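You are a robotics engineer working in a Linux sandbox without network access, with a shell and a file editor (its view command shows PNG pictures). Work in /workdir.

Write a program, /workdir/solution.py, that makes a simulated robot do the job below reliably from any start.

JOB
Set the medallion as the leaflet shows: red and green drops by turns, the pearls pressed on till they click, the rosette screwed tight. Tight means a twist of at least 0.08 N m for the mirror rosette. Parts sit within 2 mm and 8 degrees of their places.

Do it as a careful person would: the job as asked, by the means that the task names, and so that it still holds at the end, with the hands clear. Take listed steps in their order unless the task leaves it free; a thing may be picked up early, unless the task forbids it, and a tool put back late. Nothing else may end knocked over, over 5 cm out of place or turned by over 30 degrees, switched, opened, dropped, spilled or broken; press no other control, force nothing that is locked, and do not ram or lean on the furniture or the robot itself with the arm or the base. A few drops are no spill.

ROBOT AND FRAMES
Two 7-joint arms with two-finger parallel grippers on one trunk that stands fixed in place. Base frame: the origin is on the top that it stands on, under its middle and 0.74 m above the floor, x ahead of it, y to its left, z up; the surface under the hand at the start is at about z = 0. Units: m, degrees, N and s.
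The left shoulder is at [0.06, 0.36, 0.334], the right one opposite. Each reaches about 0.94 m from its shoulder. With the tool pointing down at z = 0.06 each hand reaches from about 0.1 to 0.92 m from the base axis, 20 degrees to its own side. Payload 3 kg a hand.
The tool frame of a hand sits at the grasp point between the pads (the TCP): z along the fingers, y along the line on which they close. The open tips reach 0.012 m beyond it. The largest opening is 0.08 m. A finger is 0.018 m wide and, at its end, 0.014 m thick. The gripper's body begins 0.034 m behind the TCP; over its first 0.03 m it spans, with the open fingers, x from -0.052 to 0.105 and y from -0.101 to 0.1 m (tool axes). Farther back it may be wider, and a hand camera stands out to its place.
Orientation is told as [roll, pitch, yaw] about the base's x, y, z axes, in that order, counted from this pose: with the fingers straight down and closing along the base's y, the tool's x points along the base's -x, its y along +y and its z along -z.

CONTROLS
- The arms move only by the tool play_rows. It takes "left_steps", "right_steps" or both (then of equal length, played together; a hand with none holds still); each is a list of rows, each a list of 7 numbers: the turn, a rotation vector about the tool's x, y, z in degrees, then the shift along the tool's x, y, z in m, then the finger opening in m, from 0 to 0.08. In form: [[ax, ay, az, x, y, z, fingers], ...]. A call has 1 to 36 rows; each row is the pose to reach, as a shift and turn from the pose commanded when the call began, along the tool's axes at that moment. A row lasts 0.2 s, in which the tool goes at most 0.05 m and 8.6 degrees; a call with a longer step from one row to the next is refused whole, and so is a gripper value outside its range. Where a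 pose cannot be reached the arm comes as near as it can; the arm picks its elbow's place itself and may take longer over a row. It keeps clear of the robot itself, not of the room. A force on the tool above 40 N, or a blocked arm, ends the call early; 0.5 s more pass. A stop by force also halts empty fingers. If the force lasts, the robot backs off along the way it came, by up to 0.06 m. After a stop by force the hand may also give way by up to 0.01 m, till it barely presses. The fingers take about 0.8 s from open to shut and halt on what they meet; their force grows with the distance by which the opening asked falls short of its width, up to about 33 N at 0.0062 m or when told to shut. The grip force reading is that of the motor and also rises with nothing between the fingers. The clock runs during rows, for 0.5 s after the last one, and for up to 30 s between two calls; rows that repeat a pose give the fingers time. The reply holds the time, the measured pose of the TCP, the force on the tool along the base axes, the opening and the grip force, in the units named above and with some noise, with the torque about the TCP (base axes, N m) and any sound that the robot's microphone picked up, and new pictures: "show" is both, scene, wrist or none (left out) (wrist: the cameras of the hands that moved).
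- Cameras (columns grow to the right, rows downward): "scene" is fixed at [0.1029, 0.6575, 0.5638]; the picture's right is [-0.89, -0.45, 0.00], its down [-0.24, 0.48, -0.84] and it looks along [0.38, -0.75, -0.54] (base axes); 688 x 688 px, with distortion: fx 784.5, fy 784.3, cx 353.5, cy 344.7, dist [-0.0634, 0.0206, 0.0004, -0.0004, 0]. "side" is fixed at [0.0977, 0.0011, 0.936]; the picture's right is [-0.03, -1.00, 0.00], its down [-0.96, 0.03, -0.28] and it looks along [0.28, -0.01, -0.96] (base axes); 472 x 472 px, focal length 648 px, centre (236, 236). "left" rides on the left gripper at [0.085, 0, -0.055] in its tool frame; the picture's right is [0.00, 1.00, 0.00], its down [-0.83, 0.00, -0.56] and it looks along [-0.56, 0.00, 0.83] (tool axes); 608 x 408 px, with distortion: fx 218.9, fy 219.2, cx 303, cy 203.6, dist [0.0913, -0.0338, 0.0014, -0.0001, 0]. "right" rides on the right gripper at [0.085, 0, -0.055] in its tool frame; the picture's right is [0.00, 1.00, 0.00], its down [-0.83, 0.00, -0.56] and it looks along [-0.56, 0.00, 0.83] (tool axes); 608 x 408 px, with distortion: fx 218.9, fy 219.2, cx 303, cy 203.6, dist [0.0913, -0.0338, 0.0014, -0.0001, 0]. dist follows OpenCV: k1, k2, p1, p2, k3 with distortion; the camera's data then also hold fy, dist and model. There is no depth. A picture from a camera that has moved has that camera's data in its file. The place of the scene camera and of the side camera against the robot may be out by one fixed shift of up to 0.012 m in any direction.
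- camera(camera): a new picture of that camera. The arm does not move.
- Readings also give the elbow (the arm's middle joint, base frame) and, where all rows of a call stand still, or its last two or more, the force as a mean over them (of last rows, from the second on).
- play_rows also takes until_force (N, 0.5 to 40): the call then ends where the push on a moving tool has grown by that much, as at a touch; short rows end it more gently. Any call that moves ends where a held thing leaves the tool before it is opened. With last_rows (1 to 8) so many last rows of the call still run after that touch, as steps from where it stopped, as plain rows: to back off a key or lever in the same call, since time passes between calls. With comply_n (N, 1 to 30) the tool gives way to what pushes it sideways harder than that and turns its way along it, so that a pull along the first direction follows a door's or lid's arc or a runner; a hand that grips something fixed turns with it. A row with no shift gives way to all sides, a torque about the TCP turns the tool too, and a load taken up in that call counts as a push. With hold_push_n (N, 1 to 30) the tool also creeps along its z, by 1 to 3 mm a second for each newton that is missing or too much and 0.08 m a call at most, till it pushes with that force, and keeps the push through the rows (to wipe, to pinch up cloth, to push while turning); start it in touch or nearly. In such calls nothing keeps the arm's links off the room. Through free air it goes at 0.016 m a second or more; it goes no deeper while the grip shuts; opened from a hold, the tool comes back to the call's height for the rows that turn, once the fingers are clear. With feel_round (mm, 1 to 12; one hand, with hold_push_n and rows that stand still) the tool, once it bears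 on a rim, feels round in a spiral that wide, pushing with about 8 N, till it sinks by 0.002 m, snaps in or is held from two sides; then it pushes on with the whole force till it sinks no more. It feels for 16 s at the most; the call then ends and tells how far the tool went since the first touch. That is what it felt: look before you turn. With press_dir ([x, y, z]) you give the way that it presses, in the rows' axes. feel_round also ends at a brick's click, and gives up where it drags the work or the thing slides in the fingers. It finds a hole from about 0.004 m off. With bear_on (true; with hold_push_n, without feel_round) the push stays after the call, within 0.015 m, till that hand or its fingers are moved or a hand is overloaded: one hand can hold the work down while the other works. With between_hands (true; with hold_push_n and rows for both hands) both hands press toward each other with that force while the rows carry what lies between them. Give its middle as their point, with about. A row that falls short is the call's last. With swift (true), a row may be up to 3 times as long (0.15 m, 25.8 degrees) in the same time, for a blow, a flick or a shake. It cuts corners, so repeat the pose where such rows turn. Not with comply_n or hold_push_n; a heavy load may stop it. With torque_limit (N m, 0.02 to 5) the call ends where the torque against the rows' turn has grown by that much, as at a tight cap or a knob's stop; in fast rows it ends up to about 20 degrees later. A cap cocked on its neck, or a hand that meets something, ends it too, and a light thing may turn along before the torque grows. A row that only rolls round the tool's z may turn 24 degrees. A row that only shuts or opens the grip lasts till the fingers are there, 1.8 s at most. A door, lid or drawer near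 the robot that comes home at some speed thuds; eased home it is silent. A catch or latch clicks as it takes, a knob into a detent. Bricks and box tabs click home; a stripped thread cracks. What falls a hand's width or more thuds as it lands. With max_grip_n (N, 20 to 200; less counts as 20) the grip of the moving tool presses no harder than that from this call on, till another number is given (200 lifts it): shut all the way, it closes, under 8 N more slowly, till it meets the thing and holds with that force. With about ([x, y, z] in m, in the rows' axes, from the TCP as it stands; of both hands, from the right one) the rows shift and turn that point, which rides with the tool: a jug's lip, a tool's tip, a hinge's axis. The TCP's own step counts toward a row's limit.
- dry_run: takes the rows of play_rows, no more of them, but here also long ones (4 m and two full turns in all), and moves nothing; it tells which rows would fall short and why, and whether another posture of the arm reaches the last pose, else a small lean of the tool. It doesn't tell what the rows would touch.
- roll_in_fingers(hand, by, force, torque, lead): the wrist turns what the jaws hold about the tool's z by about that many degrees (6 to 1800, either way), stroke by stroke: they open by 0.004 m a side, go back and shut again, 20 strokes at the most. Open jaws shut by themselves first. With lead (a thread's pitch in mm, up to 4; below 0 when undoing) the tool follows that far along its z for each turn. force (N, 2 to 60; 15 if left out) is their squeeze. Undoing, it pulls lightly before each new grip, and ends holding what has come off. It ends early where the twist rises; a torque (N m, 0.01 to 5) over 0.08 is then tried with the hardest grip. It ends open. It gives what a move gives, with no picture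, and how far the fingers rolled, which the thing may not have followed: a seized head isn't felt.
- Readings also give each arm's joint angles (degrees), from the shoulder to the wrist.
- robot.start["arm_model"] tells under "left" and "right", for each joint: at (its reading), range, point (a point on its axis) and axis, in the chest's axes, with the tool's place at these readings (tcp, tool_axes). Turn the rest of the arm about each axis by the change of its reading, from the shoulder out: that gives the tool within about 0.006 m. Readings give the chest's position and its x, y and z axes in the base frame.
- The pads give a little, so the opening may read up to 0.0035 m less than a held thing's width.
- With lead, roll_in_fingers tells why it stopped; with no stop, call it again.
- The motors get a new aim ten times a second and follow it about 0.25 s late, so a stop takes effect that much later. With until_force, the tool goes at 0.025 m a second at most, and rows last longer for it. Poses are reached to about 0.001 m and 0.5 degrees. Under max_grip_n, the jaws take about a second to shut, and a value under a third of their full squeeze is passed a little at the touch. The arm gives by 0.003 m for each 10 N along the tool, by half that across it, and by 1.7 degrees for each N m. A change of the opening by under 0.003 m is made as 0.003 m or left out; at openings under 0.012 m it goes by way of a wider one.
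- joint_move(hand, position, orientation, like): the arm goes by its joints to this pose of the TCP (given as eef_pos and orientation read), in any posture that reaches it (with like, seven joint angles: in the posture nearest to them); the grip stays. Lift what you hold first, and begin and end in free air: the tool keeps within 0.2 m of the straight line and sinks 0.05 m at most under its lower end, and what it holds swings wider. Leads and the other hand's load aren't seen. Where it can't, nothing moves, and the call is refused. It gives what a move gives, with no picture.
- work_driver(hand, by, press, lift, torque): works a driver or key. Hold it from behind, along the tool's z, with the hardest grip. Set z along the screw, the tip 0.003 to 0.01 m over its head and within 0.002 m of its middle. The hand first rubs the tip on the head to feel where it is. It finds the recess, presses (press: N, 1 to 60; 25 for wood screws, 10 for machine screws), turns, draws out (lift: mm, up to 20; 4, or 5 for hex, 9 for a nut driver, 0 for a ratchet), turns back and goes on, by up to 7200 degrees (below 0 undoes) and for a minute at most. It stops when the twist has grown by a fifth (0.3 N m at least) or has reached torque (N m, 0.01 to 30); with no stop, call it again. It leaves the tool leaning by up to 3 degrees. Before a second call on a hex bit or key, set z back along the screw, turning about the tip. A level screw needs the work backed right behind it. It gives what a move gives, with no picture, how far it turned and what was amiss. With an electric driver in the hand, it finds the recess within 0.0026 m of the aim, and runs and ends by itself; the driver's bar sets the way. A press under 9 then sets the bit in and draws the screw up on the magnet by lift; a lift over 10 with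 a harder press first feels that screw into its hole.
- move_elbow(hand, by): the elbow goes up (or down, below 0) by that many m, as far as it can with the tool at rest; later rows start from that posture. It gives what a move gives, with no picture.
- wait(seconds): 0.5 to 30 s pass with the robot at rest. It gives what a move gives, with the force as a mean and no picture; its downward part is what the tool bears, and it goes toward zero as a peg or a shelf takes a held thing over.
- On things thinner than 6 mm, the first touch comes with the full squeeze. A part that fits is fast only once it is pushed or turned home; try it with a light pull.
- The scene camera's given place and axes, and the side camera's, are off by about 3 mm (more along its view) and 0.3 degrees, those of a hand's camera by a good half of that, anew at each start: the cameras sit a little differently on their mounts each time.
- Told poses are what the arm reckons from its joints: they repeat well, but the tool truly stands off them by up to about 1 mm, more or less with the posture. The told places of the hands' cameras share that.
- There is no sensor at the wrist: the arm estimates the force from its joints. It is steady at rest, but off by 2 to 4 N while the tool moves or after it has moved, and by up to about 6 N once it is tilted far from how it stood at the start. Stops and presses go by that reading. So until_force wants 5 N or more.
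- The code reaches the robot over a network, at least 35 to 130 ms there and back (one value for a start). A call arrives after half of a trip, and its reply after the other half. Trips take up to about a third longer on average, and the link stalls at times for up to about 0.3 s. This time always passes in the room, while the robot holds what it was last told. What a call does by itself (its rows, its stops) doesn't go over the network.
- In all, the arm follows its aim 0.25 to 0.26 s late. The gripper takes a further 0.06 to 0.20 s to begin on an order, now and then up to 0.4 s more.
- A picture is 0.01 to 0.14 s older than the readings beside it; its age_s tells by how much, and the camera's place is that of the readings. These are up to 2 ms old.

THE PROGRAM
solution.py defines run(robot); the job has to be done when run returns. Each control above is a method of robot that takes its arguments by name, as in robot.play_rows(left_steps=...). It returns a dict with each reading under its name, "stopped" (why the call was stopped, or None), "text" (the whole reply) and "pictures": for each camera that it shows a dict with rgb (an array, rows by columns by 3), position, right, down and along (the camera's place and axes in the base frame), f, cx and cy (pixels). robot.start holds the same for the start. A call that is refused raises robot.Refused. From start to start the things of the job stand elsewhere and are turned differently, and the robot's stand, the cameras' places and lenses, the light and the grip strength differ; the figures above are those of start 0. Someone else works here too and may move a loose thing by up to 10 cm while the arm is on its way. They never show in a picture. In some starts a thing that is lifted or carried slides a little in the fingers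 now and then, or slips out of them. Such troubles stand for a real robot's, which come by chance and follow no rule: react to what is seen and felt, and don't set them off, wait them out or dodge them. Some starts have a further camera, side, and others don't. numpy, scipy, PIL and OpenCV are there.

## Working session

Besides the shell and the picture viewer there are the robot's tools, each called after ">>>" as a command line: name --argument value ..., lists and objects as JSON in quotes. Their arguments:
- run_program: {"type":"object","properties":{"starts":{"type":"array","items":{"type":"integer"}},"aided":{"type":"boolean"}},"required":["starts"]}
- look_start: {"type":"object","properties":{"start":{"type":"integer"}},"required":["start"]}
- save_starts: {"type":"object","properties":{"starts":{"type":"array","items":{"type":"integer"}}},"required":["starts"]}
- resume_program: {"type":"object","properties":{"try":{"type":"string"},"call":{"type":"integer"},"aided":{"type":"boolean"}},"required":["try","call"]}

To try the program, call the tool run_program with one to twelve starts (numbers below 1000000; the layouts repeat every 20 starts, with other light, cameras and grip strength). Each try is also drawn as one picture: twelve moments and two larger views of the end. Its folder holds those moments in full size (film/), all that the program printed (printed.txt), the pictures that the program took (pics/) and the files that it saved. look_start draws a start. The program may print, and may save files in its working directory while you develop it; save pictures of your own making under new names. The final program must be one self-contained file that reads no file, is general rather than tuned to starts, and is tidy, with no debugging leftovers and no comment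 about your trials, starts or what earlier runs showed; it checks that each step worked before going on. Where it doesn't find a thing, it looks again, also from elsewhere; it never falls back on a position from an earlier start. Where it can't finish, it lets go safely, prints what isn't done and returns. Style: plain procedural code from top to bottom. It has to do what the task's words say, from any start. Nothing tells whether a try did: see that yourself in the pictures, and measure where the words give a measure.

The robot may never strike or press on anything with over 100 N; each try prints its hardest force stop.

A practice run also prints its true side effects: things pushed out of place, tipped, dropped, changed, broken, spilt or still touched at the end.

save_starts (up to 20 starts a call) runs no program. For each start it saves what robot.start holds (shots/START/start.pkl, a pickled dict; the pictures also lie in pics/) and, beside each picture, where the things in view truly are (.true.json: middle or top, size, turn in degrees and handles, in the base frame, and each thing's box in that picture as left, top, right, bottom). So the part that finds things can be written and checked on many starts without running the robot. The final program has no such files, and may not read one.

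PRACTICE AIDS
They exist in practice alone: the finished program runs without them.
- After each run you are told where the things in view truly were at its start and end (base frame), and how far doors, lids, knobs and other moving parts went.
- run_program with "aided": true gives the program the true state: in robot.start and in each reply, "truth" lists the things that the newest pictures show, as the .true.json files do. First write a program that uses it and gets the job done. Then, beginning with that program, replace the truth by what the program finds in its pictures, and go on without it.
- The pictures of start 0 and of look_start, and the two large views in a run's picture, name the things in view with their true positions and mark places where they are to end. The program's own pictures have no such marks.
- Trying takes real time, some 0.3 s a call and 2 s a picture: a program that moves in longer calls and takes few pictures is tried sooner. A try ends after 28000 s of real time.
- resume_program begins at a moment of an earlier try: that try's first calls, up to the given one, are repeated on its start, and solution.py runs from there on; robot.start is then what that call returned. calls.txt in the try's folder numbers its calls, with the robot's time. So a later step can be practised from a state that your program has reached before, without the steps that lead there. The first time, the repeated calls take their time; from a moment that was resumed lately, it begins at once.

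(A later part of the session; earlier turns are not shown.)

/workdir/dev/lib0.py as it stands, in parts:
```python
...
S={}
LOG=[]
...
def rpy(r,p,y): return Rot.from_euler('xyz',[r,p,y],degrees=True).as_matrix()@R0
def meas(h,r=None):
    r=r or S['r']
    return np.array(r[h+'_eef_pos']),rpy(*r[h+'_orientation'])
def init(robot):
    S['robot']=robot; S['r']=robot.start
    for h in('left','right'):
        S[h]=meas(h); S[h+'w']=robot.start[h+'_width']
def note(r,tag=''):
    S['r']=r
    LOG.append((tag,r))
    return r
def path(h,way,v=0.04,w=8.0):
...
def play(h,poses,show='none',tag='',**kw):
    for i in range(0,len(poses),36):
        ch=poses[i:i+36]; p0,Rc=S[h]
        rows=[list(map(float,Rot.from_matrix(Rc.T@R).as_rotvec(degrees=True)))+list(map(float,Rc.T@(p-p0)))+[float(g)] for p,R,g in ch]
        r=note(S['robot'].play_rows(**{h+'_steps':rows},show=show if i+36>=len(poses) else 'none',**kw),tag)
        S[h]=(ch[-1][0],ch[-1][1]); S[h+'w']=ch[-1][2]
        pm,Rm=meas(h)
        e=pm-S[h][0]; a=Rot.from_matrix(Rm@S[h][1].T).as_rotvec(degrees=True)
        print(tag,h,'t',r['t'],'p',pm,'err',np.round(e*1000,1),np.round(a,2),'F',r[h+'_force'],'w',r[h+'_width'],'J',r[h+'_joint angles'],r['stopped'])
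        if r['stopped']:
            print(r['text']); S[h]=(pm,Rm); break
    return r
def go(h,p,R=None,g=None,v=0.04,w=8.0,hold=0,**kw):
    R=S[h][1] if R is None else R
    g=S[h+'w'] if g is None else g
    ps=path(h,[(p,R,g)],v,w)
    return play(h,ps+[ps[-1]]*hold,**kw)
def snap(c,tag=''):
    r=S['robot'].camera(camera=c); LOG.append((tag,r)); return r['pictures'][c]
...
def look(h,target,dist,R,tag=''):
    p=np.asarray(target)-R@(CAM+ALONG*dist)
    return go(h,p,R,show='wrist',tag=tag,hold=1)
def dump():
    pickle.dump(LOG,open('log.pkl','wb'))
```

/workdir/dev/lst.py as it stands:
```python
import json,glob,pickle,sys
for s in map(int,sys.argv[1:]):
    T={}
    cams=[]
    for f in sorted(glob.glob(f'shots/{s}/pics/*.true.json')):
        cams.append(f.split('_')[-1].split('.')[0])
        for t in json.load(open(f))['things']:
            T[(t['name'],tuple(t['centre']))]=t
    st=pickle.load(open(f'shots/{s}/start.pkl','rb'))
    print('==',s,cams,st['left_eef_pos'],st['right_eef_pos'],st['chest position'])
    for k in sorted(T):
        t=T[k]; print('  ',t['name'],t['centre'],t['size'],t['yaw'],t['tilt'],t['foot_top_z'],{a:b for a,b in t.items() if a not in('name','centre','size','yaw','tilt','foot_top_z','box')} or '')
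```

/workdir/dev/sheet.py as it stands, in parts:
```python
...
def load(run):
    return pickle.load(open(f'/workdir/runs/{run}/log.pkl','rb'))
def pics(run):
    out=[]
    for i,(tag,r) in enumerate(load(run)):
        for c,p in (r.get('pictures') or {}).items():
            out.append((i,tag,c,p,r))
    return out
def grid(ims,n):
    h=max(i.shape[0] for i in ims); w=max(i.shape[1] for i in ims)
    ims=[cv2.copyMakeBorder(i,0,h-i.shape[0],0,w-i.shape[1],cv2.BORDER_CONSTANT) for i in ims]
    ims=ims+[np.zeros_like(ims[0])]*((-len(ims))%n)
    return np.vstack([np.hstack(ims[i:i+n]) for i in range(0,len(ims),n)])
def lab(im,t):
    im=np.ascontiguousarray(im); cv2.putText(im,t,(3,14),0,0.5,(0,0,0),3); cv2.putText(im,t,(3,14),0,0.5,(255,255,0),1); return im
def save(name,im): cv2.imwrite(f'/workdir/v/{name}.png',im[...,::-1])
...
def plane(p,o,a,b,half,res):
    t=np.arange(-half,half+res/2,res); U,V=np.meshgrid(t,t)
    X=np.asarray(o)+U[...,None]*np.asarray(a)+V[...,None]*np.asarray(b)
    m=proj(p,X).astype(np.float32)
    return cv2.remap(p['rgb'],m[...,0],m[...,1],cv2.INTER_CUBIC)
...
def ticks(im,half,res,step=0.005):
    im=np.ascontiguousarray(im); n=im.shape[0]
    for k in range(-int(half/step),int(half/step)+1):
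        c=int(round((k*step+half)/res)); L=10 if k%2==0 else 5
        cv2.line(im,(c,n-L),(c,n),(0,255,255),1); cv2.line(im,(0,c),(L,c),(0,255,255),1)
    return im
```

View /workdir/v/a.png

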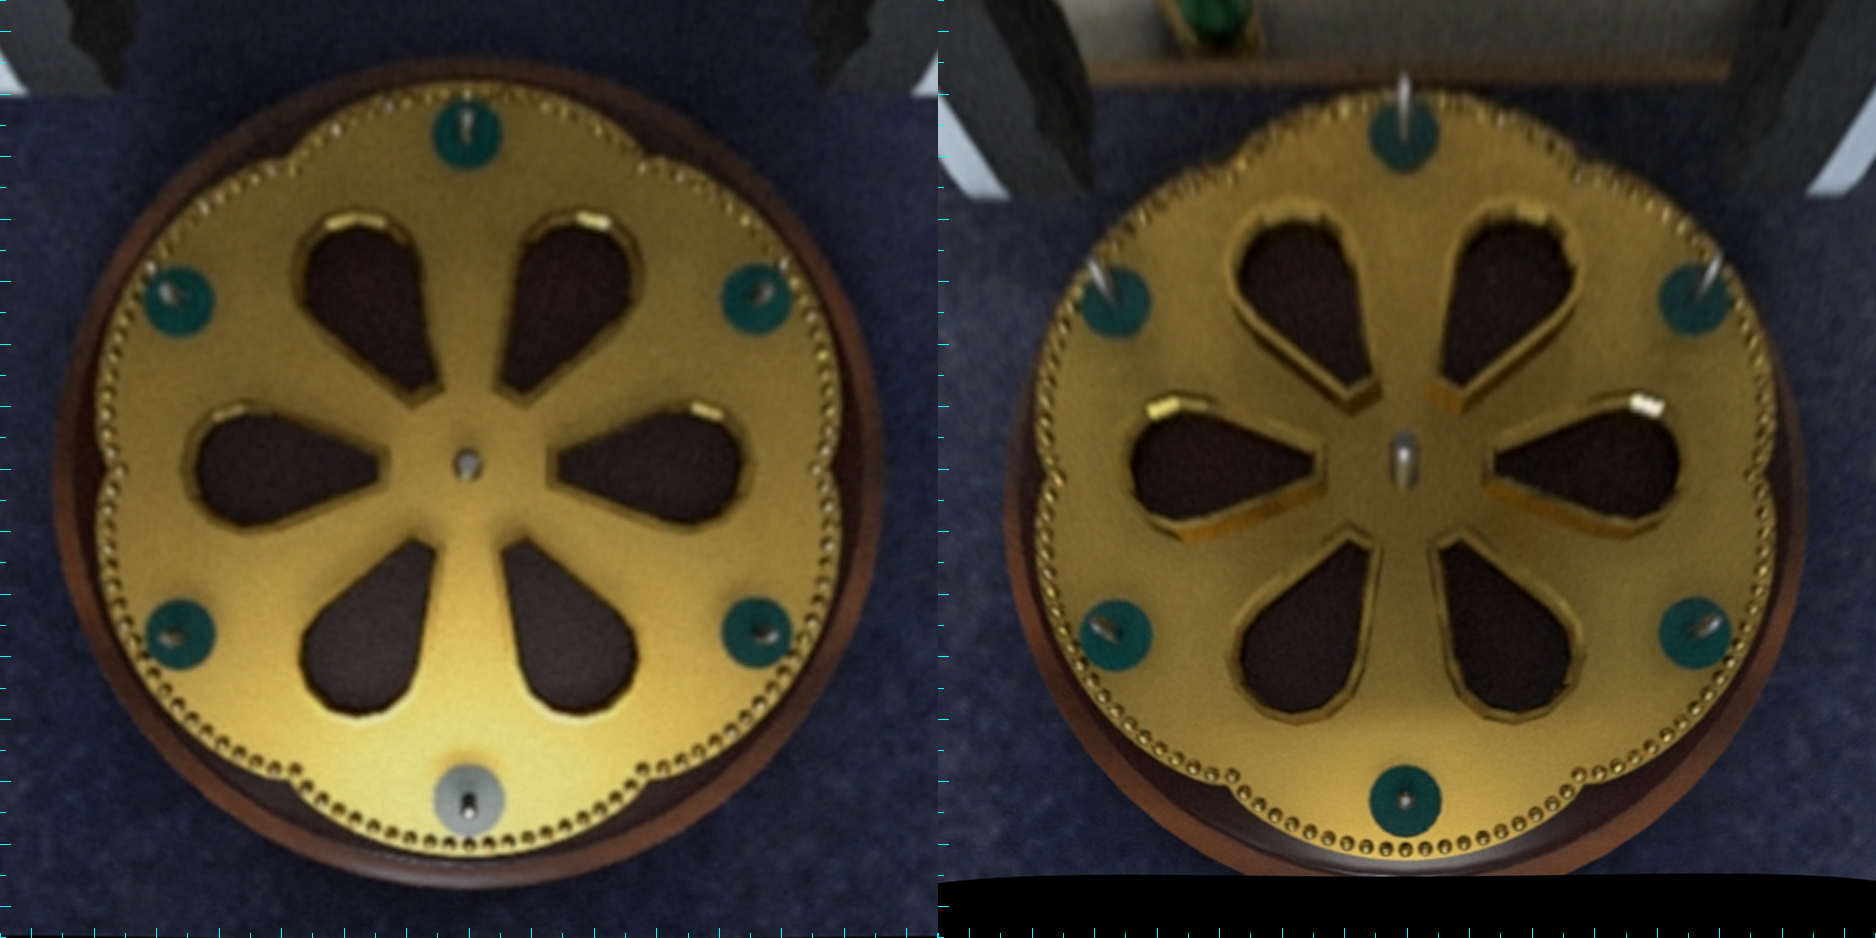

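```bash
cd /workdir; python3 dev/lst.py 10; cat > dev/x2.py <<'E'
def truth(name,near):
    T=[t for t in S['r']['truth'] if name in t['name']]
    return min(T,key=lambda t:np.linalg.norm(np.array(t['centre'][:2])-near[:2])) if T else None
def frameR(z,xhint):
    z=np.asarray(z,float); z=z/np.linalg.norm(z); x=np.asarray(xhint,float); x=x-z*(x@z); x/=np.linalg.norm(x)
    return np.stack([x,np.cross(z,x),z],1)
def run(robot):
    init(robot)
    try:
        go('right',[0.36,-0.12,0.25],rpy(0,0,0))
        RL=rpy(0,0,-90)
        RL=Rot.from_euler('x',-56,degrees=True).as_matrix()@RL
        print(RL@ALONG)
        c=np.array([0.36,-0.02,0.25])
        look('left',c,0.20,RL,'pos')
        h='right'
        for yaw in (0,90,45,-90):
            go(h,c,rpy(0,0,yaw)); snap('left',f'open{yaw}')
        go(h,c,rpy(0,0,90),g=0.016,hold=5)
        look('left',c+[0,0,-0.03],0.15,RL,'16 y90')
        go(h,c,rpy(0,0,0)); snap('left','16 y0')
        go(h,c,rpy(0,0,90),g=0.0,hold=5); snap('left','0 y90'); snap('right','0')
        go(h,c,rpy(0,0,90),g=0.03,hold=5); snap('left','30 y90'); snap('right','30')
        go(h,c,rpy(45,0,90)); snap('left','30 roll')
        go(h,c,rpy(0,0,90))
    finally:
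        dump()
E
cat dev/lib0.py dev/x2.py > solution.py
```

```text
== 10 ['left', 'right', 'scene', 'side'] [0.3927, 0.12, 0.3294] [0.5345, -0.3299, 0.3267] [-0.0001, 0.0, 0.334]
   blue setting board [0.355, -0.04, 0.009] [0.48, 0.24, 0.017] -90.0 0 [0.0, 0.017] 
   green drop stone [0.328, -0.331, 0.007] [0.028, 0.017, 0.013] -117.0 0 [0.0, 0.013] 
   green drop stone [0.345, -0.243, 0.017] [0.028, 0.017, 0.013] 30.0 0 [0.01, 0.023] 
   green drop stone [0.356, -0.139, 0.017] [0.028, 0.017, 0.013] 162.0 0 [0.01, 0.023] 
   half drilled pearl [0.237, -0.22, 0.017] [0.016, 0.016, 0.014] 7.0 0 [0.01, 0.024] 
   half drilled pearl [0.256, -0.126, 0.017] [0.016, 0.016, 0.014] -154.0 0 [0.01, 0.024] 
   half drilled pearl [0.266, 0.219, 0.007] [0.016, 0.016, 0.014] 143.0 0 [0.0, 0.014] 
   half drilled pearl [0.353, 0.179, 0.017] [0.016, 0.016, 0.014] 164.0 0 [0.01, 0.024] 
   half drilled pearl [0.355, -0.175, 0.017] [0.016, 0.016, 0.014] 90.0 0 [0.01, 0.024] 
   half drilled pearl [0.36, 0.057, 0.017] [0.016, 0.016, 0.014] -169.0 0 [0.01, 0.024] 
   medallion frame [0.37, -0.04, 0.026] [0.144, 0.144, 0.032] -90.0 0 [0.01, 0.042] 
   medallion leaflet [0.598, -0.019, 0.133] [0.42, 0.193, 0.265] -91.0 0 [0.0, 0.265] 
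   mirror rosette [0.423, -0.17, 0.022] [0.037, 0.037, 0.024] 90.0 0 [0.01, 0.034] 
   red drop stone [0.264, 0.152, 0.017] [0.028, 0.017, 0.013] -9.0 0 [0.01, 0.023] 
   red drop stone [0.433, 0.062, 0.017] [0.028, 0.017, 0.013] -109.0 0 [0.01, 0.023] 
   red drop stone [0.466, -0.172, 0.017] [0.028, 0.017, 0.013] -77.0 0 [0.01, 0.023] 
```

>>> run_program --starts '[10]' --aided true

```text
start 10: the program ran to its end; ended at 36 s after 23 calls; force stops 1, the hardest at 40 N; side effects: none; picture: runs/003_start10/film.png
truly, at the start (base frame, m): red drop stone middle [0.433, 0.062, 0.017], turned -109.0 degrees; green drop stone middle [0.328, -0.331, 0.007], turned -117.0 degrees; red drop stone middle [0.264, 0.152, 0.017], turned -9.0 degrees; green drop stone middle [0.356, -0.139, 0.017], turned 162.0 degrees; red drop stone middle [0.466, -0.172, 0.017], turned -77.0 degrees; green drop stone middle [0.345, -0.243, 0.017], turned 30.0 degrees; half drilled pearl middle [0.353, 0.179, 0.017], turned 164.0 degrees; half drilled pearl middle [0.36, 0.057, 0.017], turned -169.0 degrees; half drilled pearl middle [0.266, 0.219, 0.007], turned 143.0 degrees; half drilled pearl middle [0.355, -0.175, 0.017], turned 90.0 degrees; half drilled pearl middle [0.237, -0.22, 0.017], turned 7.0 degrees; half drilled pearl middle [0.256, -0.126, 0.017], turned -154.0 degrees; mirror rosette middle [0.423, -0.17, 0.022], turned 90.0 degrees; medallion leaflet middle [0.598, -0.019, 0.133], turned -91.0 degrees; medallion frame middle [0.37, -0.04, 0.026], turned -90.0 degrees; blue setting board middle [0.355, -0.04, 0.009], turned -90.0 degrees
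truly, at the end (base frame, m): red drop stone middle [0.433, 0.062, 0.017], turned -109.0 degrees; green drop stone middle [0.328, -0.331, 0.007], turned -117.0 degrees; red drop stone middle [0.264, 0.152, 0.017], turned -9.0 degrees; green drop stone middle [0.356, -0.139, 0.017], turned 162.0 degrees; red drop stone middle [0.466, -0.172, 0.017], turned -77.0 degrees; green drop stone middle [0.345, -0.243, 0.017], turned 30.0 degrees; half drilled pearl middle [0.353, 0.179, 0.017], turned 164.0 degrees; half drilled pearl middle [0.36, 0.057, 0.017], turned -169.0 degrees; half drilled pearl middle [0.266, 0.219, 0.007], turned 143.0 degrees; half drilled pearl middle [0.355, -0.175, 0.017], turned 90.0 degrees; half drilled pearl middle [0.237, -0.22, 0.017], turned 7.0 degrees; half drilled pearl middle [0.256, -0.126, 0.017], turned -154.0 degrees; mirror rosette middle [0.423, -0.17, 0.022], turned 90.0 degrees; medallion frame middle [0.37, -0.04, 0.026], turned -90.0 degrees; blue setting board middle [0.355, -0.04, 0.009], turned -90.0 degrees; medallion leaflet middle [0.598, -0.019, 0.133], turned -91.0 degrees
0.07  0.07 -0.2 ] F [0.9, 1.1, -1.4] w 0.08 J [21.0, -10.6, 27.5, 142.6, 6.8, 47.1, -1.3] None
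 right t 15.7 p [ 0.3601 -0.0196  0.2493] err [ 0.1  0.4 -0.7] [-0.2  0.2 -0.4] F [-0.6, 0.6, -1.1] w 0.08 J [-18.5, -22.8, 66.3, 141.3, 26.8, 51.7, 118.9] None
 right t 22.0 p [ 0.3599 -0.0197  0.2499] err [-0.1  0.3 -0.1] [-0.1  0.1  0.1] F [-0.5, 1.0, -0.1] w 0.0159 J [10.4, -12.0, 38.1, 142.4, 10.1, 47.6, -49.1] None
16 y90 left t 23.1 p [0.3596 0.0372 0.2597] err [-0.4  0.1  0. ] [ 0.2   0.17 -0.05] F [0.2, 0.1, 1.0] w 0.08 J [107.8, -50.1, -72.4, 165.3, 25.3, -0.6, -86.8] None
 right t 26.0 p [ 0.3583 -0.0228  0.2521] err [-1.7 -2.8  2.1] [ 3.36 -1.16 19.34] F [-1.3, 0.8, -1.7] w 0.0159 J [2.4, -16.4, 45.7, 144.8, 19.2, 45.5, 14.5] stopped in row 12 (right hand): the force on the tool passed its limit at 40 N (the readings are from after the stop); the commanded pose is now the measured one
t: 26.0
left_eef_pos: [0.3669, 0.0458, 0.2582]
left_orientation: [-1.0, -57.8, -90.5]
left_force: [-0.2, -0.6, 0.6]
left_wrist_torque: [0.13, -0.11, 0.02]
left_width: 0.08
left_grasp_force: 0.1
left_joint angles: [106.4, -52.6, -74.9, 164.8, 23.8, 2.2, -89.4]
left_elbow: [0.2042, 0.5659, 0.5431]
right_eef_pos: [0.3583, -0.0228, 0.2521]
right_orientation: [3.1, -1.7, 19.3]
right_force: [-1.3, 0.8, -1.7]
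right_wrist_torque: [0.09, -0.13, -0.06]
right_width: 0.0159
right_grasp_force: 0.0
right_joint angles: [2.4, -16.4, 45.7, 144.8, 19.2, 45.5, 14.5]
right_elbow: [0.0241, -0.302, 0.6529]
right joints allow a turn about the tool's z of: [130.0, -230.0]
chest position: [-0.0001, 0.0, 0.334]
chest axes: [[1.0, 0.0, 0.0], [0.0, 1.0, 0.0], [0.0, 0.0, 1.0]]
stops so far: 1, the hardest at 40 N
stopped in row 12 (right hand): the force on the tool passed its limit at 40 N (the readings are from after the stop); the commanded pose is now the measured one
 right t 29.4 p [ 0.3599 -0.0206  0.2503] err [-0.1 -0.6  0.3] [-0.8 -0.1 -0.5] F [0.2, -1.2, -2.0] w 0.0 J [11.2, -11.8, 37.3, 142.2, 8.8, 48.1, -47.4] None
 right t 31.8 p [ 0.3599 -0.0206  0.2503] err [-0.1 -0.6  0.3] [-0.8 -0.1 -0.5] F [0.2, -1.2, -2.0] w 0.0299 J [11.2, -11.8, 37.3, 142.2, 8.8, 48.1, -47.4] None
 right t 33.7 p [ 0.3599 -0.0203  0.2505] err [-0.1 -0.3  0.5] [-0.7 -0.2 -0.4] F [2.9, 1.8, -0.3] w 0.0299 J [8.1, 12.6, 30.7, 118.2, 20.6, 87.5, -56.8] None
 right t 35.6 p [ 0.3604 -0.0205  0.2511] err [ 0.4 -0.5  1.1] [-0.6  0.  -0.3] F [-0.4, 1.0, -0.9] w 0.0299 J [12.5, -11.7, 36.0, 142.2, 8.7, 48.0, -47.6] None
```

```bash
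cd /workdir; python3 - <<'E'
import sys; sys.path.insert(0,'dev')
from sheet import *
P=pics('003_start10')
print([(p[0],p[1],p[2]) for p in P])
save('a',grid([lab(p[3]['rgb'][::-1,::-1],f'{p[0]} {p[1]} {p[2]}') for p in P[1:]],3))
E
```

```text
[(1, 'pos', 'left'), (3, 'open0', 'left'), (5, 'open90', 'left'), (7, 'open45', 'left'), (9, 'open-90', 'left'), (11, '16 y90', 'left'), (13, '16 y0', 'left'), (15, '0 y90', 'left'), (16, '0', 'right'), (18, '30 y90', 'left'), (19, '30', 'right'), (21, '30 roll', 'left')]
```

View /workdir/v/a.png

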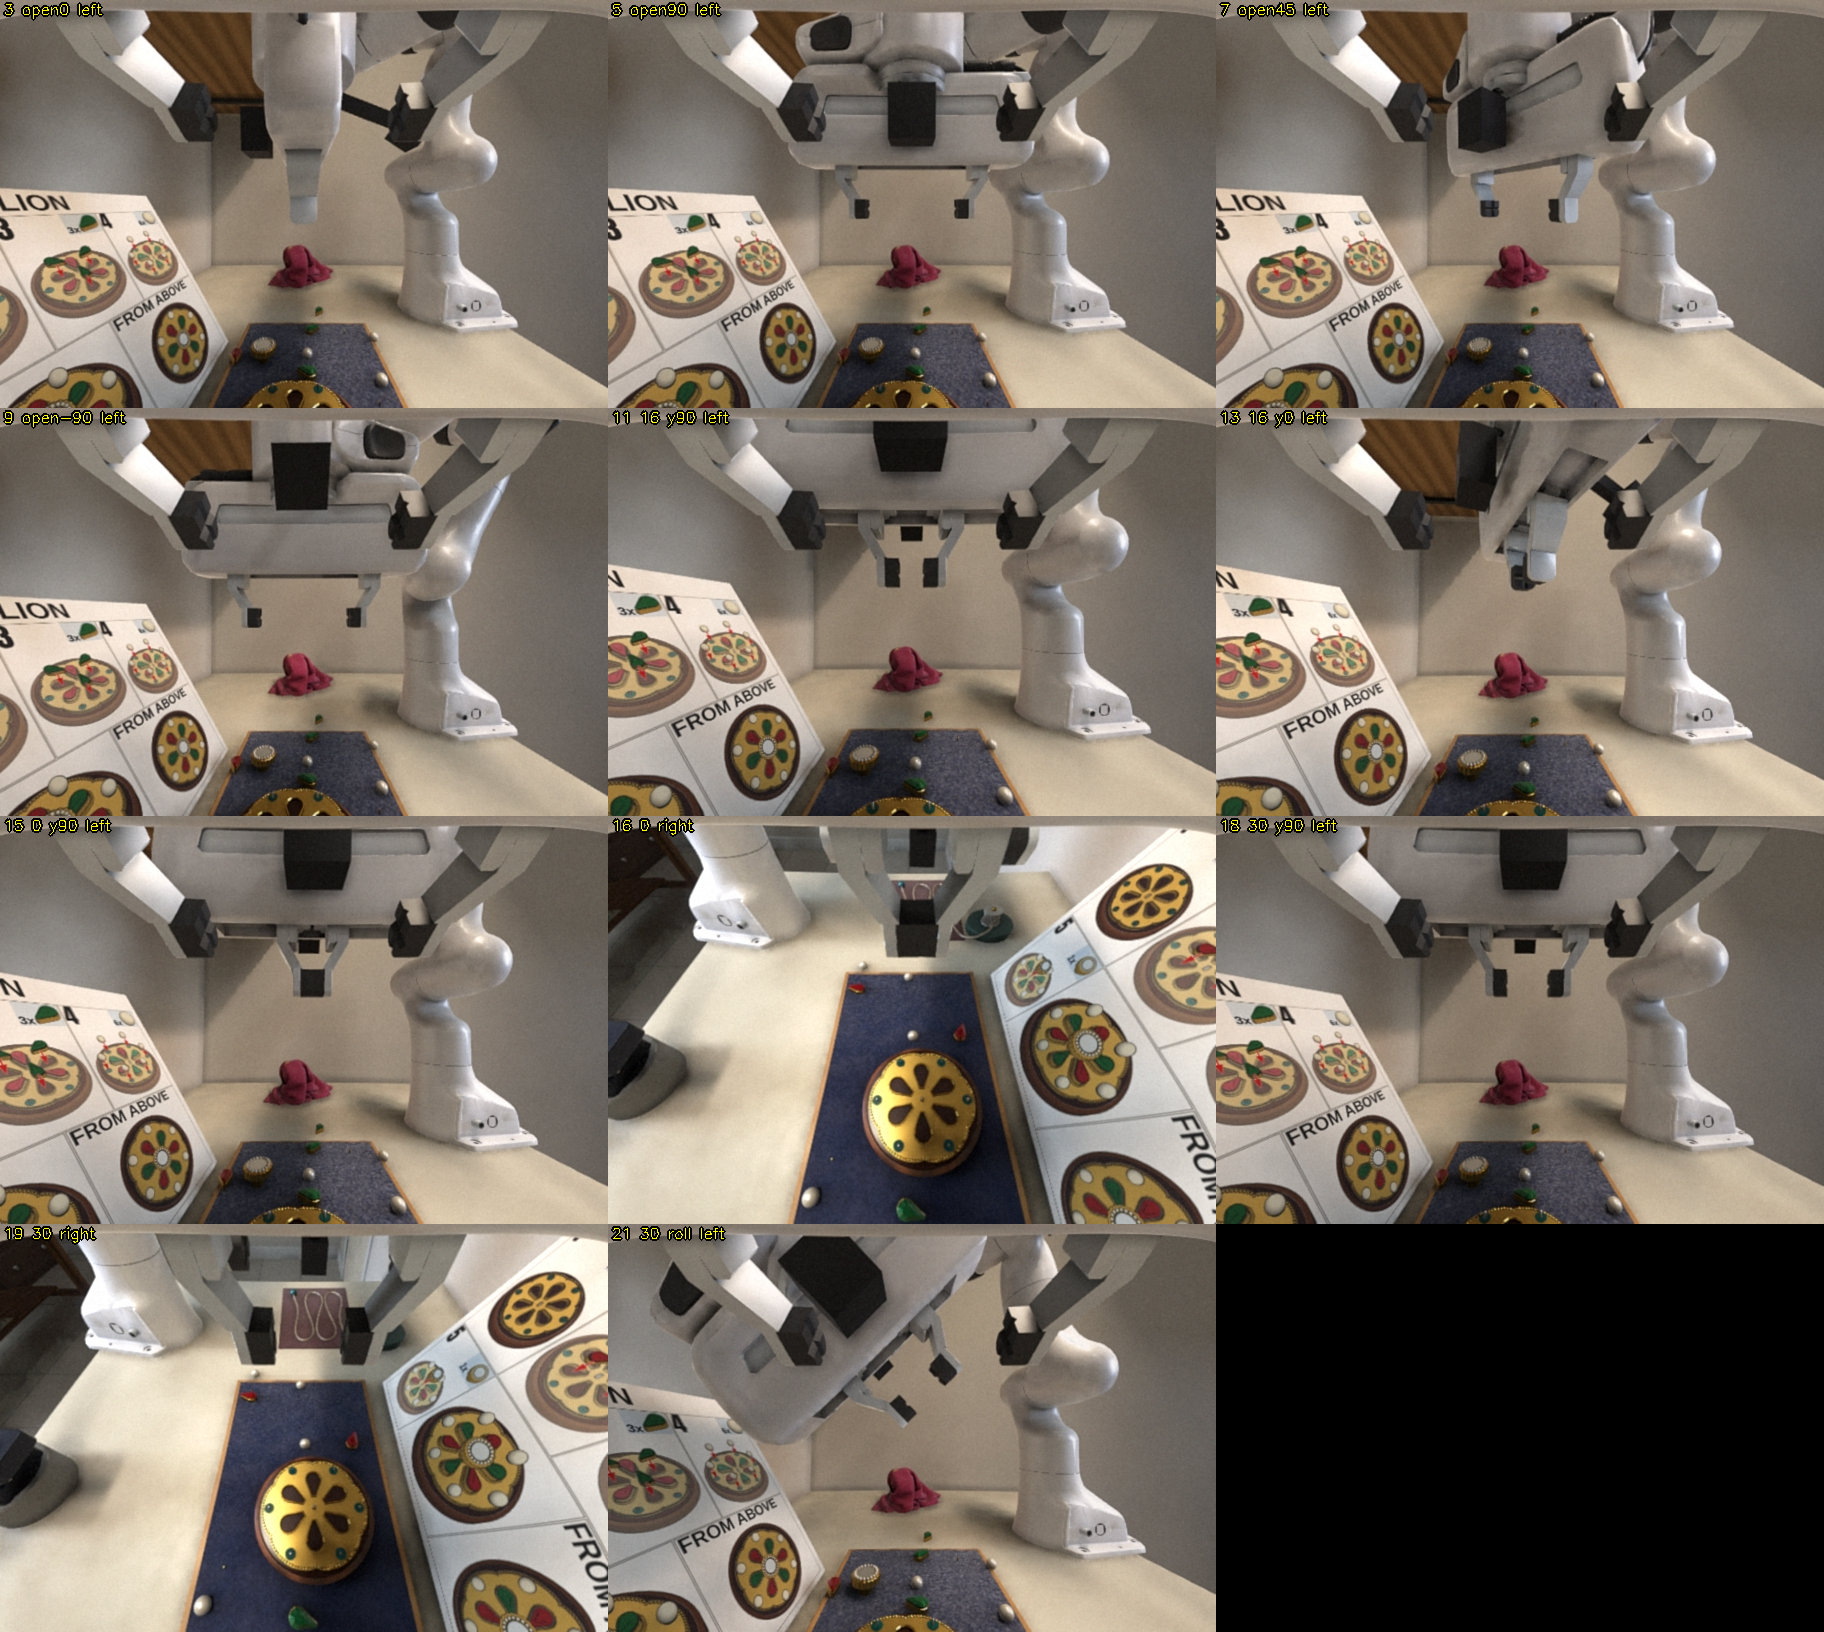

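```bash
cd /workdir; python3 - <<'E'
import sys; sys.path.insert(0,'dev')
from sheet import *
from lib0 import *
P={p[0]:p for p in pics('003_start10')}
ims=[]
for i,ax in ((3,0),(5,1)):
    p=P[i][3]; r=P[i][4]; t,R=meas('right',r)
    ims.append(ticks(plane(p,t-R[:,2]*0.05,R[:,ax],R[:,2],0.12,0.0004),0.12,0.0004,0.01))
p=P[11][3]; t,R=meas('right',P[11][4])
ims.append(ticks(plane(p,t-R[:,0]*0.009-R[:,2]*0.01,R[:,1],R[:,2],0.036,0.00012),0.036,0.00012,0.005))
save('a',grid(ims,3))
E
```

```text
Traceback (most recent call last):
  File "<stdin>", line 7, in <module>
  File "/workdir/dev/lib0.py", line 10, in meas
    return np.array(r[h+'_eef_pos']),rpy(*r[h+'_orientation'])
                    ~^^^^^^^^^^^^^^
KeyError: 'right_eef_pos'
```

View /workdir/v/a.png

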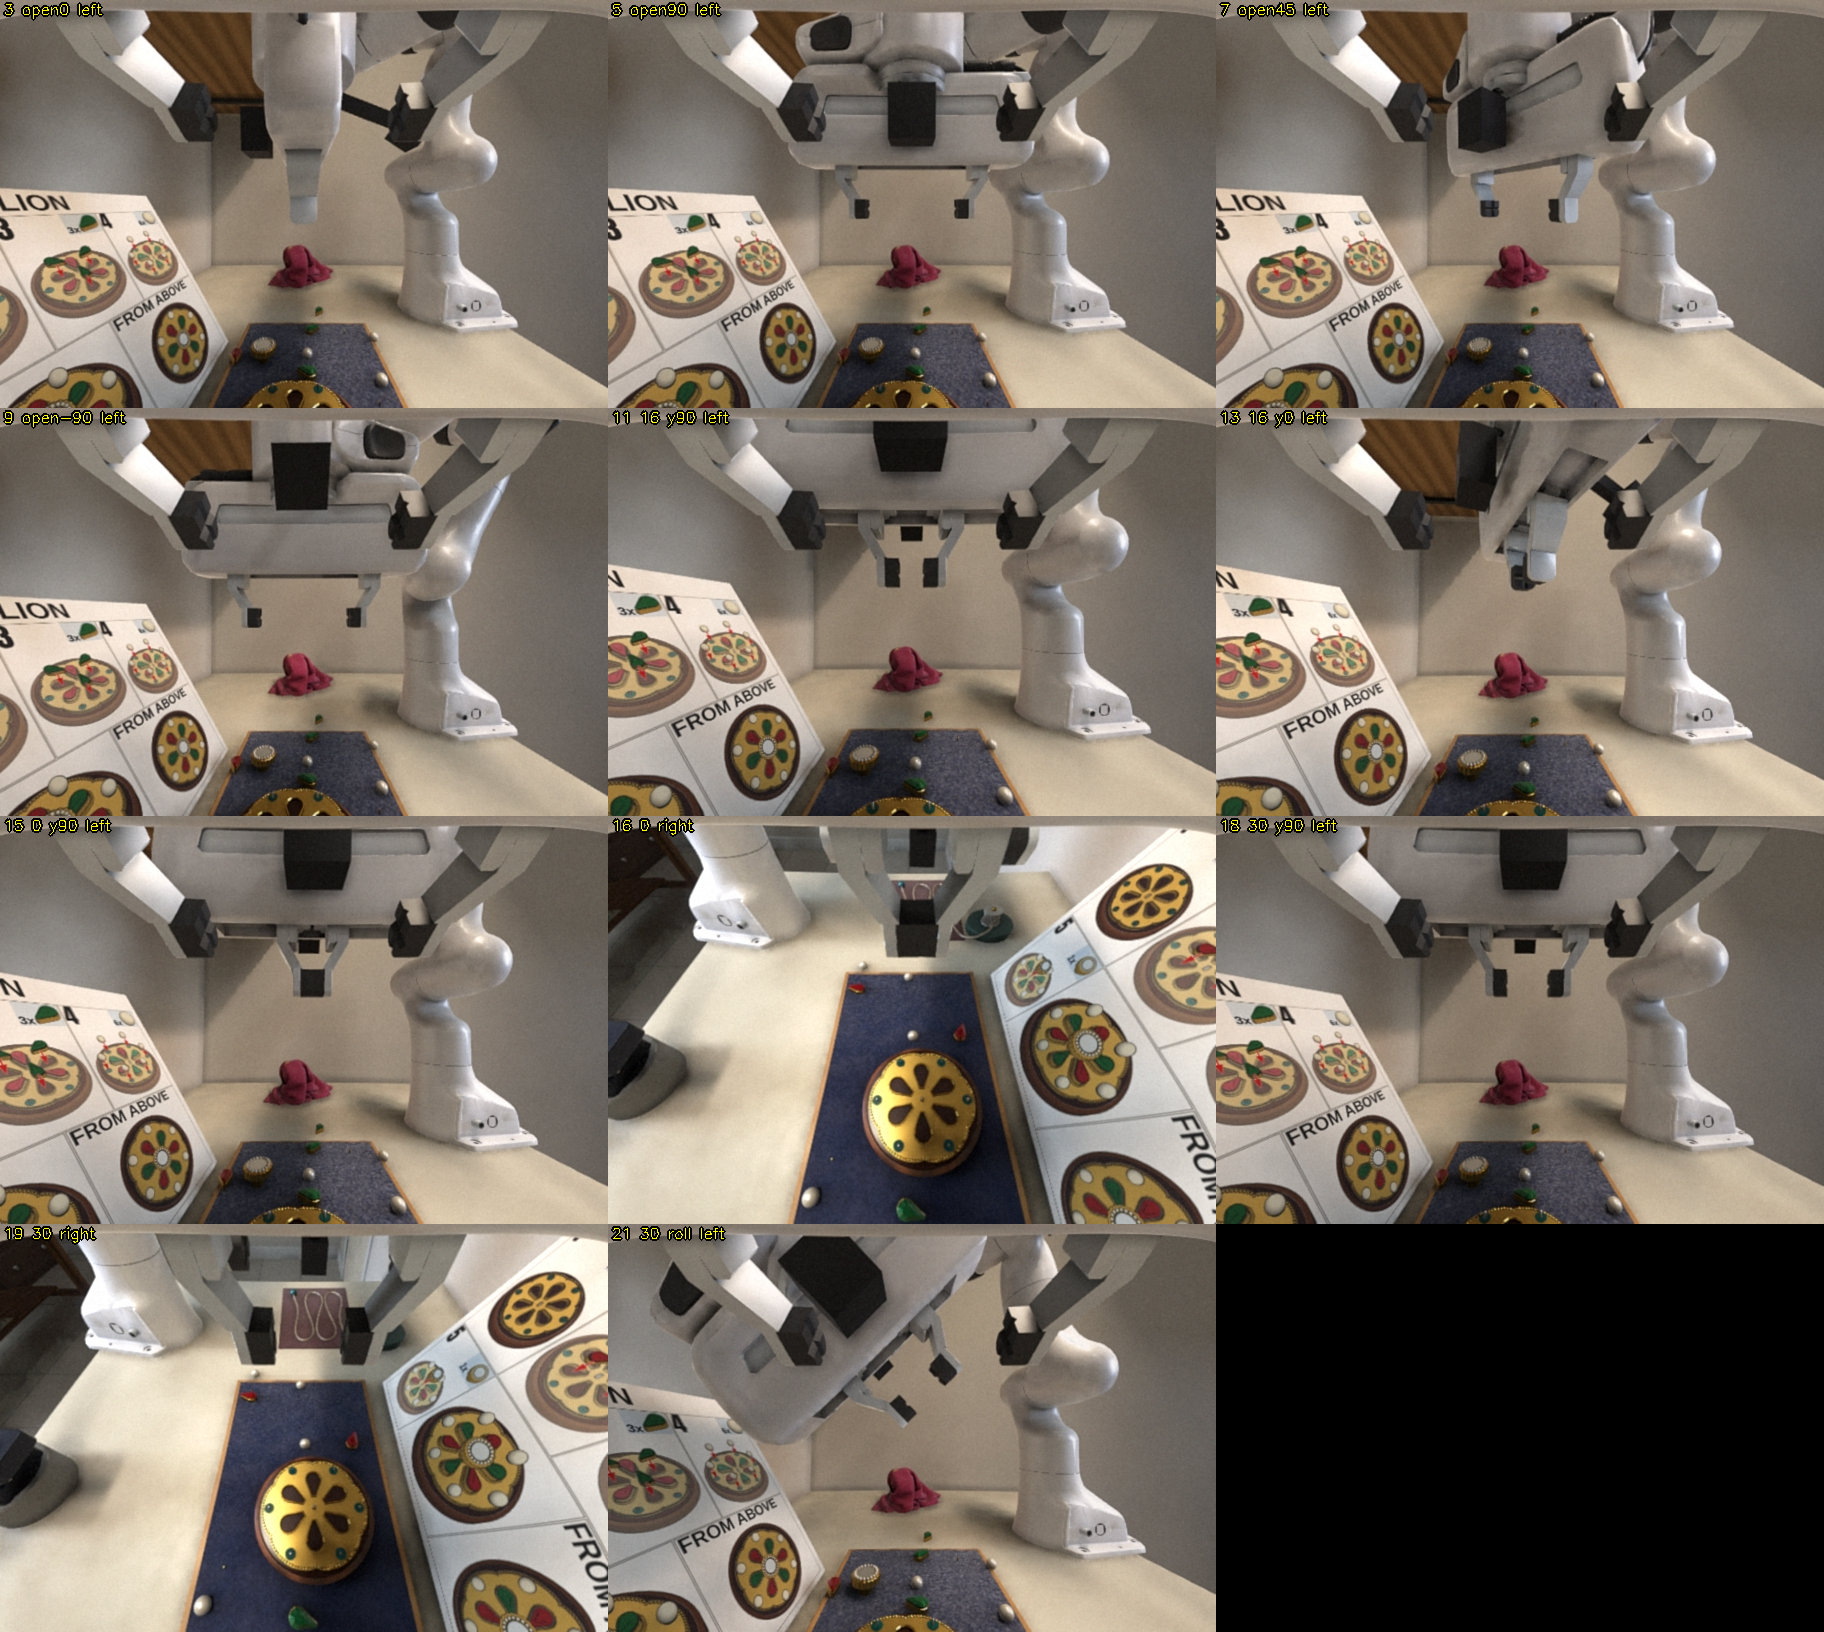

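```bash
cd /workdir; rm v/a.png; python3 - <<'E'
import sys; sys.path.insert(0,'dev')
from sheet import *
from lib0 import *
L=load('003_start10'); print(L[3][1].keys())
P={p[0]:p for p in pics('003_start10')}
ims=[]
for i,ax in ((3,0),(5,1)):
    p=P[i][3]; r=L[i-1][1]; t,R=meas('right',r)
    ims.append(ticks(plane(p,t-R[:,2]*0.05,R[:,ax],R[:,2],0.12,0.0004),0.12,0.0004,0.01))
p=P[11][3]; t,R=meas('right',P[11][4])
ims.append(ticks(plane(p,t-R[:,0]*0.009-R[:,2]*0.01,R[:,1],R[:,2],0.036,0.00012),0.036,0.00012,0.005))
save('a',grid(ims,3))
E
```

```text
dict_keys(['stopped', 'text', 'taken', 'truth', 'pictures'])
```

View /workdir/v/a.png

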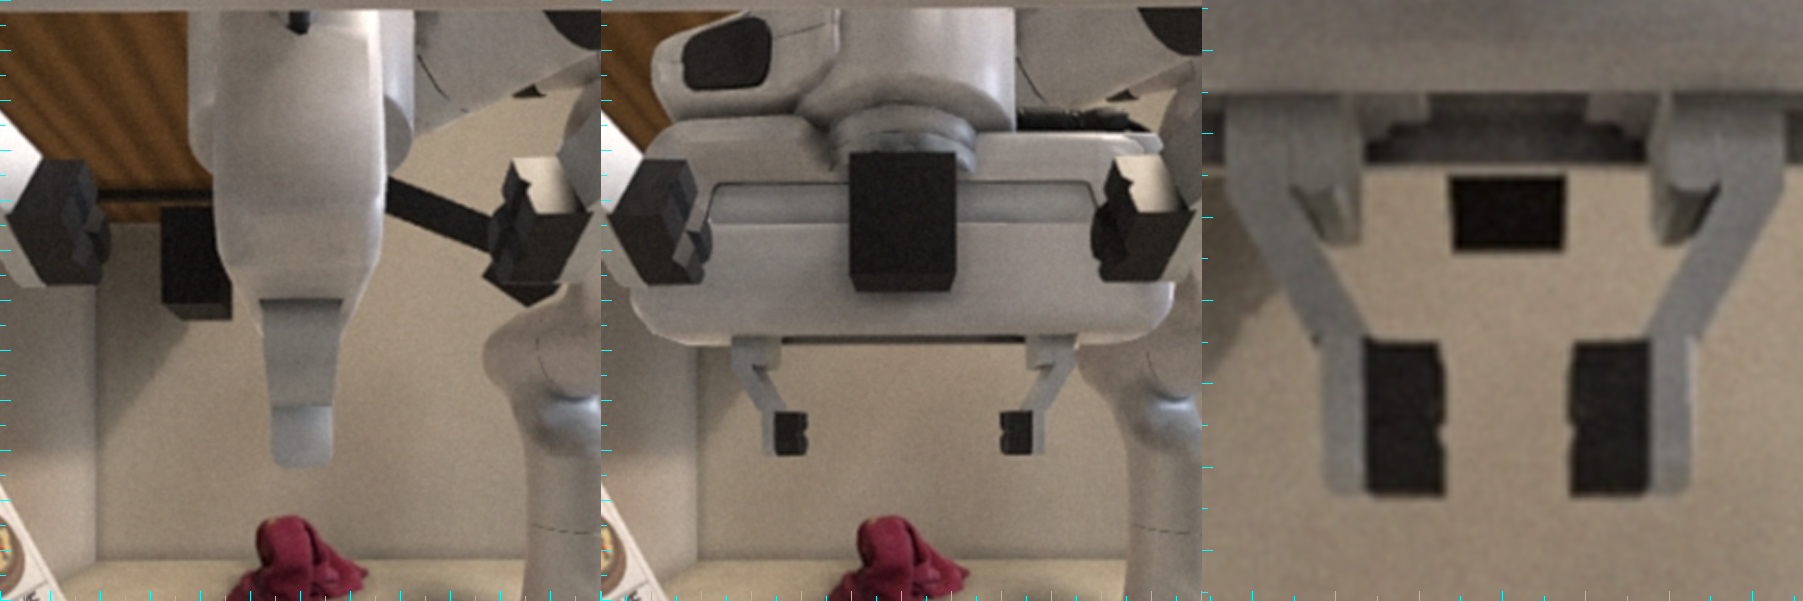

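```bash
cd /workdir; cat >> dev/lib0.py <<'E'
def truth(name,near):
    T=[t for t in S['r'].get('truth',[]) if name in t['name']]
    return min(T,key=lambda t:np.linalg.norm(np.array(t['centre'][:2])-np.array(near[:2]))) if T else None
def tp(name,near):
    t=truth(name,near); print('   TRUE',t and (t['name'],t['centre'],t['yaw'],t['tilt']))
def frameR(z,xhint):
    z=np.asarray(z,float); z=z/np.linalg.norm(z); x=np.asarray(xhint,float); x=x-z*(x@z); x/=np.linalg.norm(x)
    return np.stack([x,np.cross(z,x),z],1)
def extra(r):
    print('   >>',[l for l in r['text'].split('\n') if not l.startswith(('left','right','chest','t:'))], 'gf',r.get('right_grasp_force'),r.get('left_grasp_force'))
def grip(h,g,n=5,**kw):
    return play(h,[(S[h][0],S[h][1],g)]*n,**kw)
E
sed -i "s/,'J',r\[h+'_joint angles'\],r\['stopped'\])/)/; s/print(r\['text'\]); S\[h\]=(pm,Rm); break/extra(r); S[h]=(pm,Rm); break/" dev/lib0.py
cat > dev/x3.py <<'E'
def run(robot):
    init(robot)
    try:
        go('left',[0.35,0.40,0.30],rpy(0,0,0))
        h='right'; C=np.array([0.37,-0.04,0]); Z=np.array([0,0,1.])
        # stone
        c=np.array([0.356,-0.139,0]); a=np.radians(162); u=np.array([np.cos(a),np.sin(a),0])
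        R=rpy(0,0,162-180)
        g=c+u*0.0055
        go(h,g+Z*0.08,R,g=0.03,show='wrist',tag='pre')
        go(h,g+Z*0.0275,v=0.02,show='wrist',tag='at')
        extra(grip(h,0.0,max_grip_n=20,show='wrist',tag='held')); tp('green',c)
        go(h,g+Z*0.08,show='wrist',tag='up'); tp('green',c)
        a=np.radians(150); u=np.array([np.cos(a),np.sin(a),0]); g=C+u*(0.029+0.0055)
        go(h,g+Z*0.08,rpy(0,0,-30),show='wrist',tag='over'); tp('green',g)
        go(h,g+Z*0.060,v=0.02,show='wrist',tag='over'); tp('green',g)
        for z in (0.058,0.056,0.055,0.054,0.053,0.052,0.051,0.050):
            r=go(h,g+Z*z,hold=2,tag='down'); extra(r)
        snap(h,'in')
        grip(h,0.022,show='wrist',tag='rel'); tp('green',g)
        go(h,g+Z*0.08,show='wrist',tag='after'); tp('green',g)
        # pearl
        g=np.array([0.36,0.057,0])
        go(h,g+Z*0.08,rpy(0,0,90),g=0.03,show='wrist',tag='pre')
        go(h,g+Z*0.0235,v=0.02,show='wrist',tag='at')
        extra(grip(h,0.0,max_grip_n=200,show='wrist',tag='held')); tp('pearl',g)
        go(h,g+Z*0.08,show='wrist',tag='up'); tp('pearl',g)
        g=C+[-0.053,0,0]
        go(h,g+Z*0.08,rpy(0,0,0)); go(h,g+Z*0.060,v=0.02,show='wrist',tag='over'); tp('pearl',g)
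        for z in (0.057,0.056,0.055,0.054,0.053,0.052,0.051,0.050,0.049,0.048,0.047,0.046,0.045):
            r=go(h,g+Z*z,hold=2,tag='down'); extra(r)
            if abs(r['right_force'][2])>25: break
        snap(h,'in')
        grip(h,0.022,show='wrist',tag='rel'); tp('pearl',g)
        go(h,g+Z*0.08,show='wrist',tag='after'); tp('pearl',g)
        # rosette
        g=np.array([0.423,-0.17,0])
        go(h,g+Z*0.08,rpy(0,0,0),g=0.05,show='wrist',tag='pre')
        go(h,g+Z*0.032,v=0.02,show='wrist',tag='at')
        extra(grip(h,0.0,max_grip_n=200,show='wrist',tag='held')); tp('rosette',g)
        go(h,g+Z*0.09,show='wrist',tag='up'); tp('rosette',g)
        g=C
        go(h,g+Z*0.09,rpy(0,0,0)); go(h,g+Z*0.068,v=0.02,show='wrist',tag='over'); tp('rosette',g)
        for z in np.arange(0.066,0.054,-0.001):
            r=go(h,g+Z*z,hold=2,tag='down'); extra(r)
            if abs(r['right_force'][2])>6: break
        snap(h,'in')
        for k in range(2):
            r=note(robot.roll_in_fingers(hand=h,by=1080,force=20,torque=0.12,lead=0.8)); extra(r); print(r['right_eef_pos'],r['right_orientation'],r['right_width'],r['t'])
            snap(h,'rolled'); S['r']=LOG[-1][1]; tp('rosette',g); S['r']=r
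        S[h]=meas(h); S[h+'w']=r['right_width']
        go(h,g+Z*0.10,show='wrist',tag='after'); tp('rosette',g)
    finally:
        dump()
E
cat dev/lib0.py dev/x3.py > solution.py
```

```text
(no output)
```

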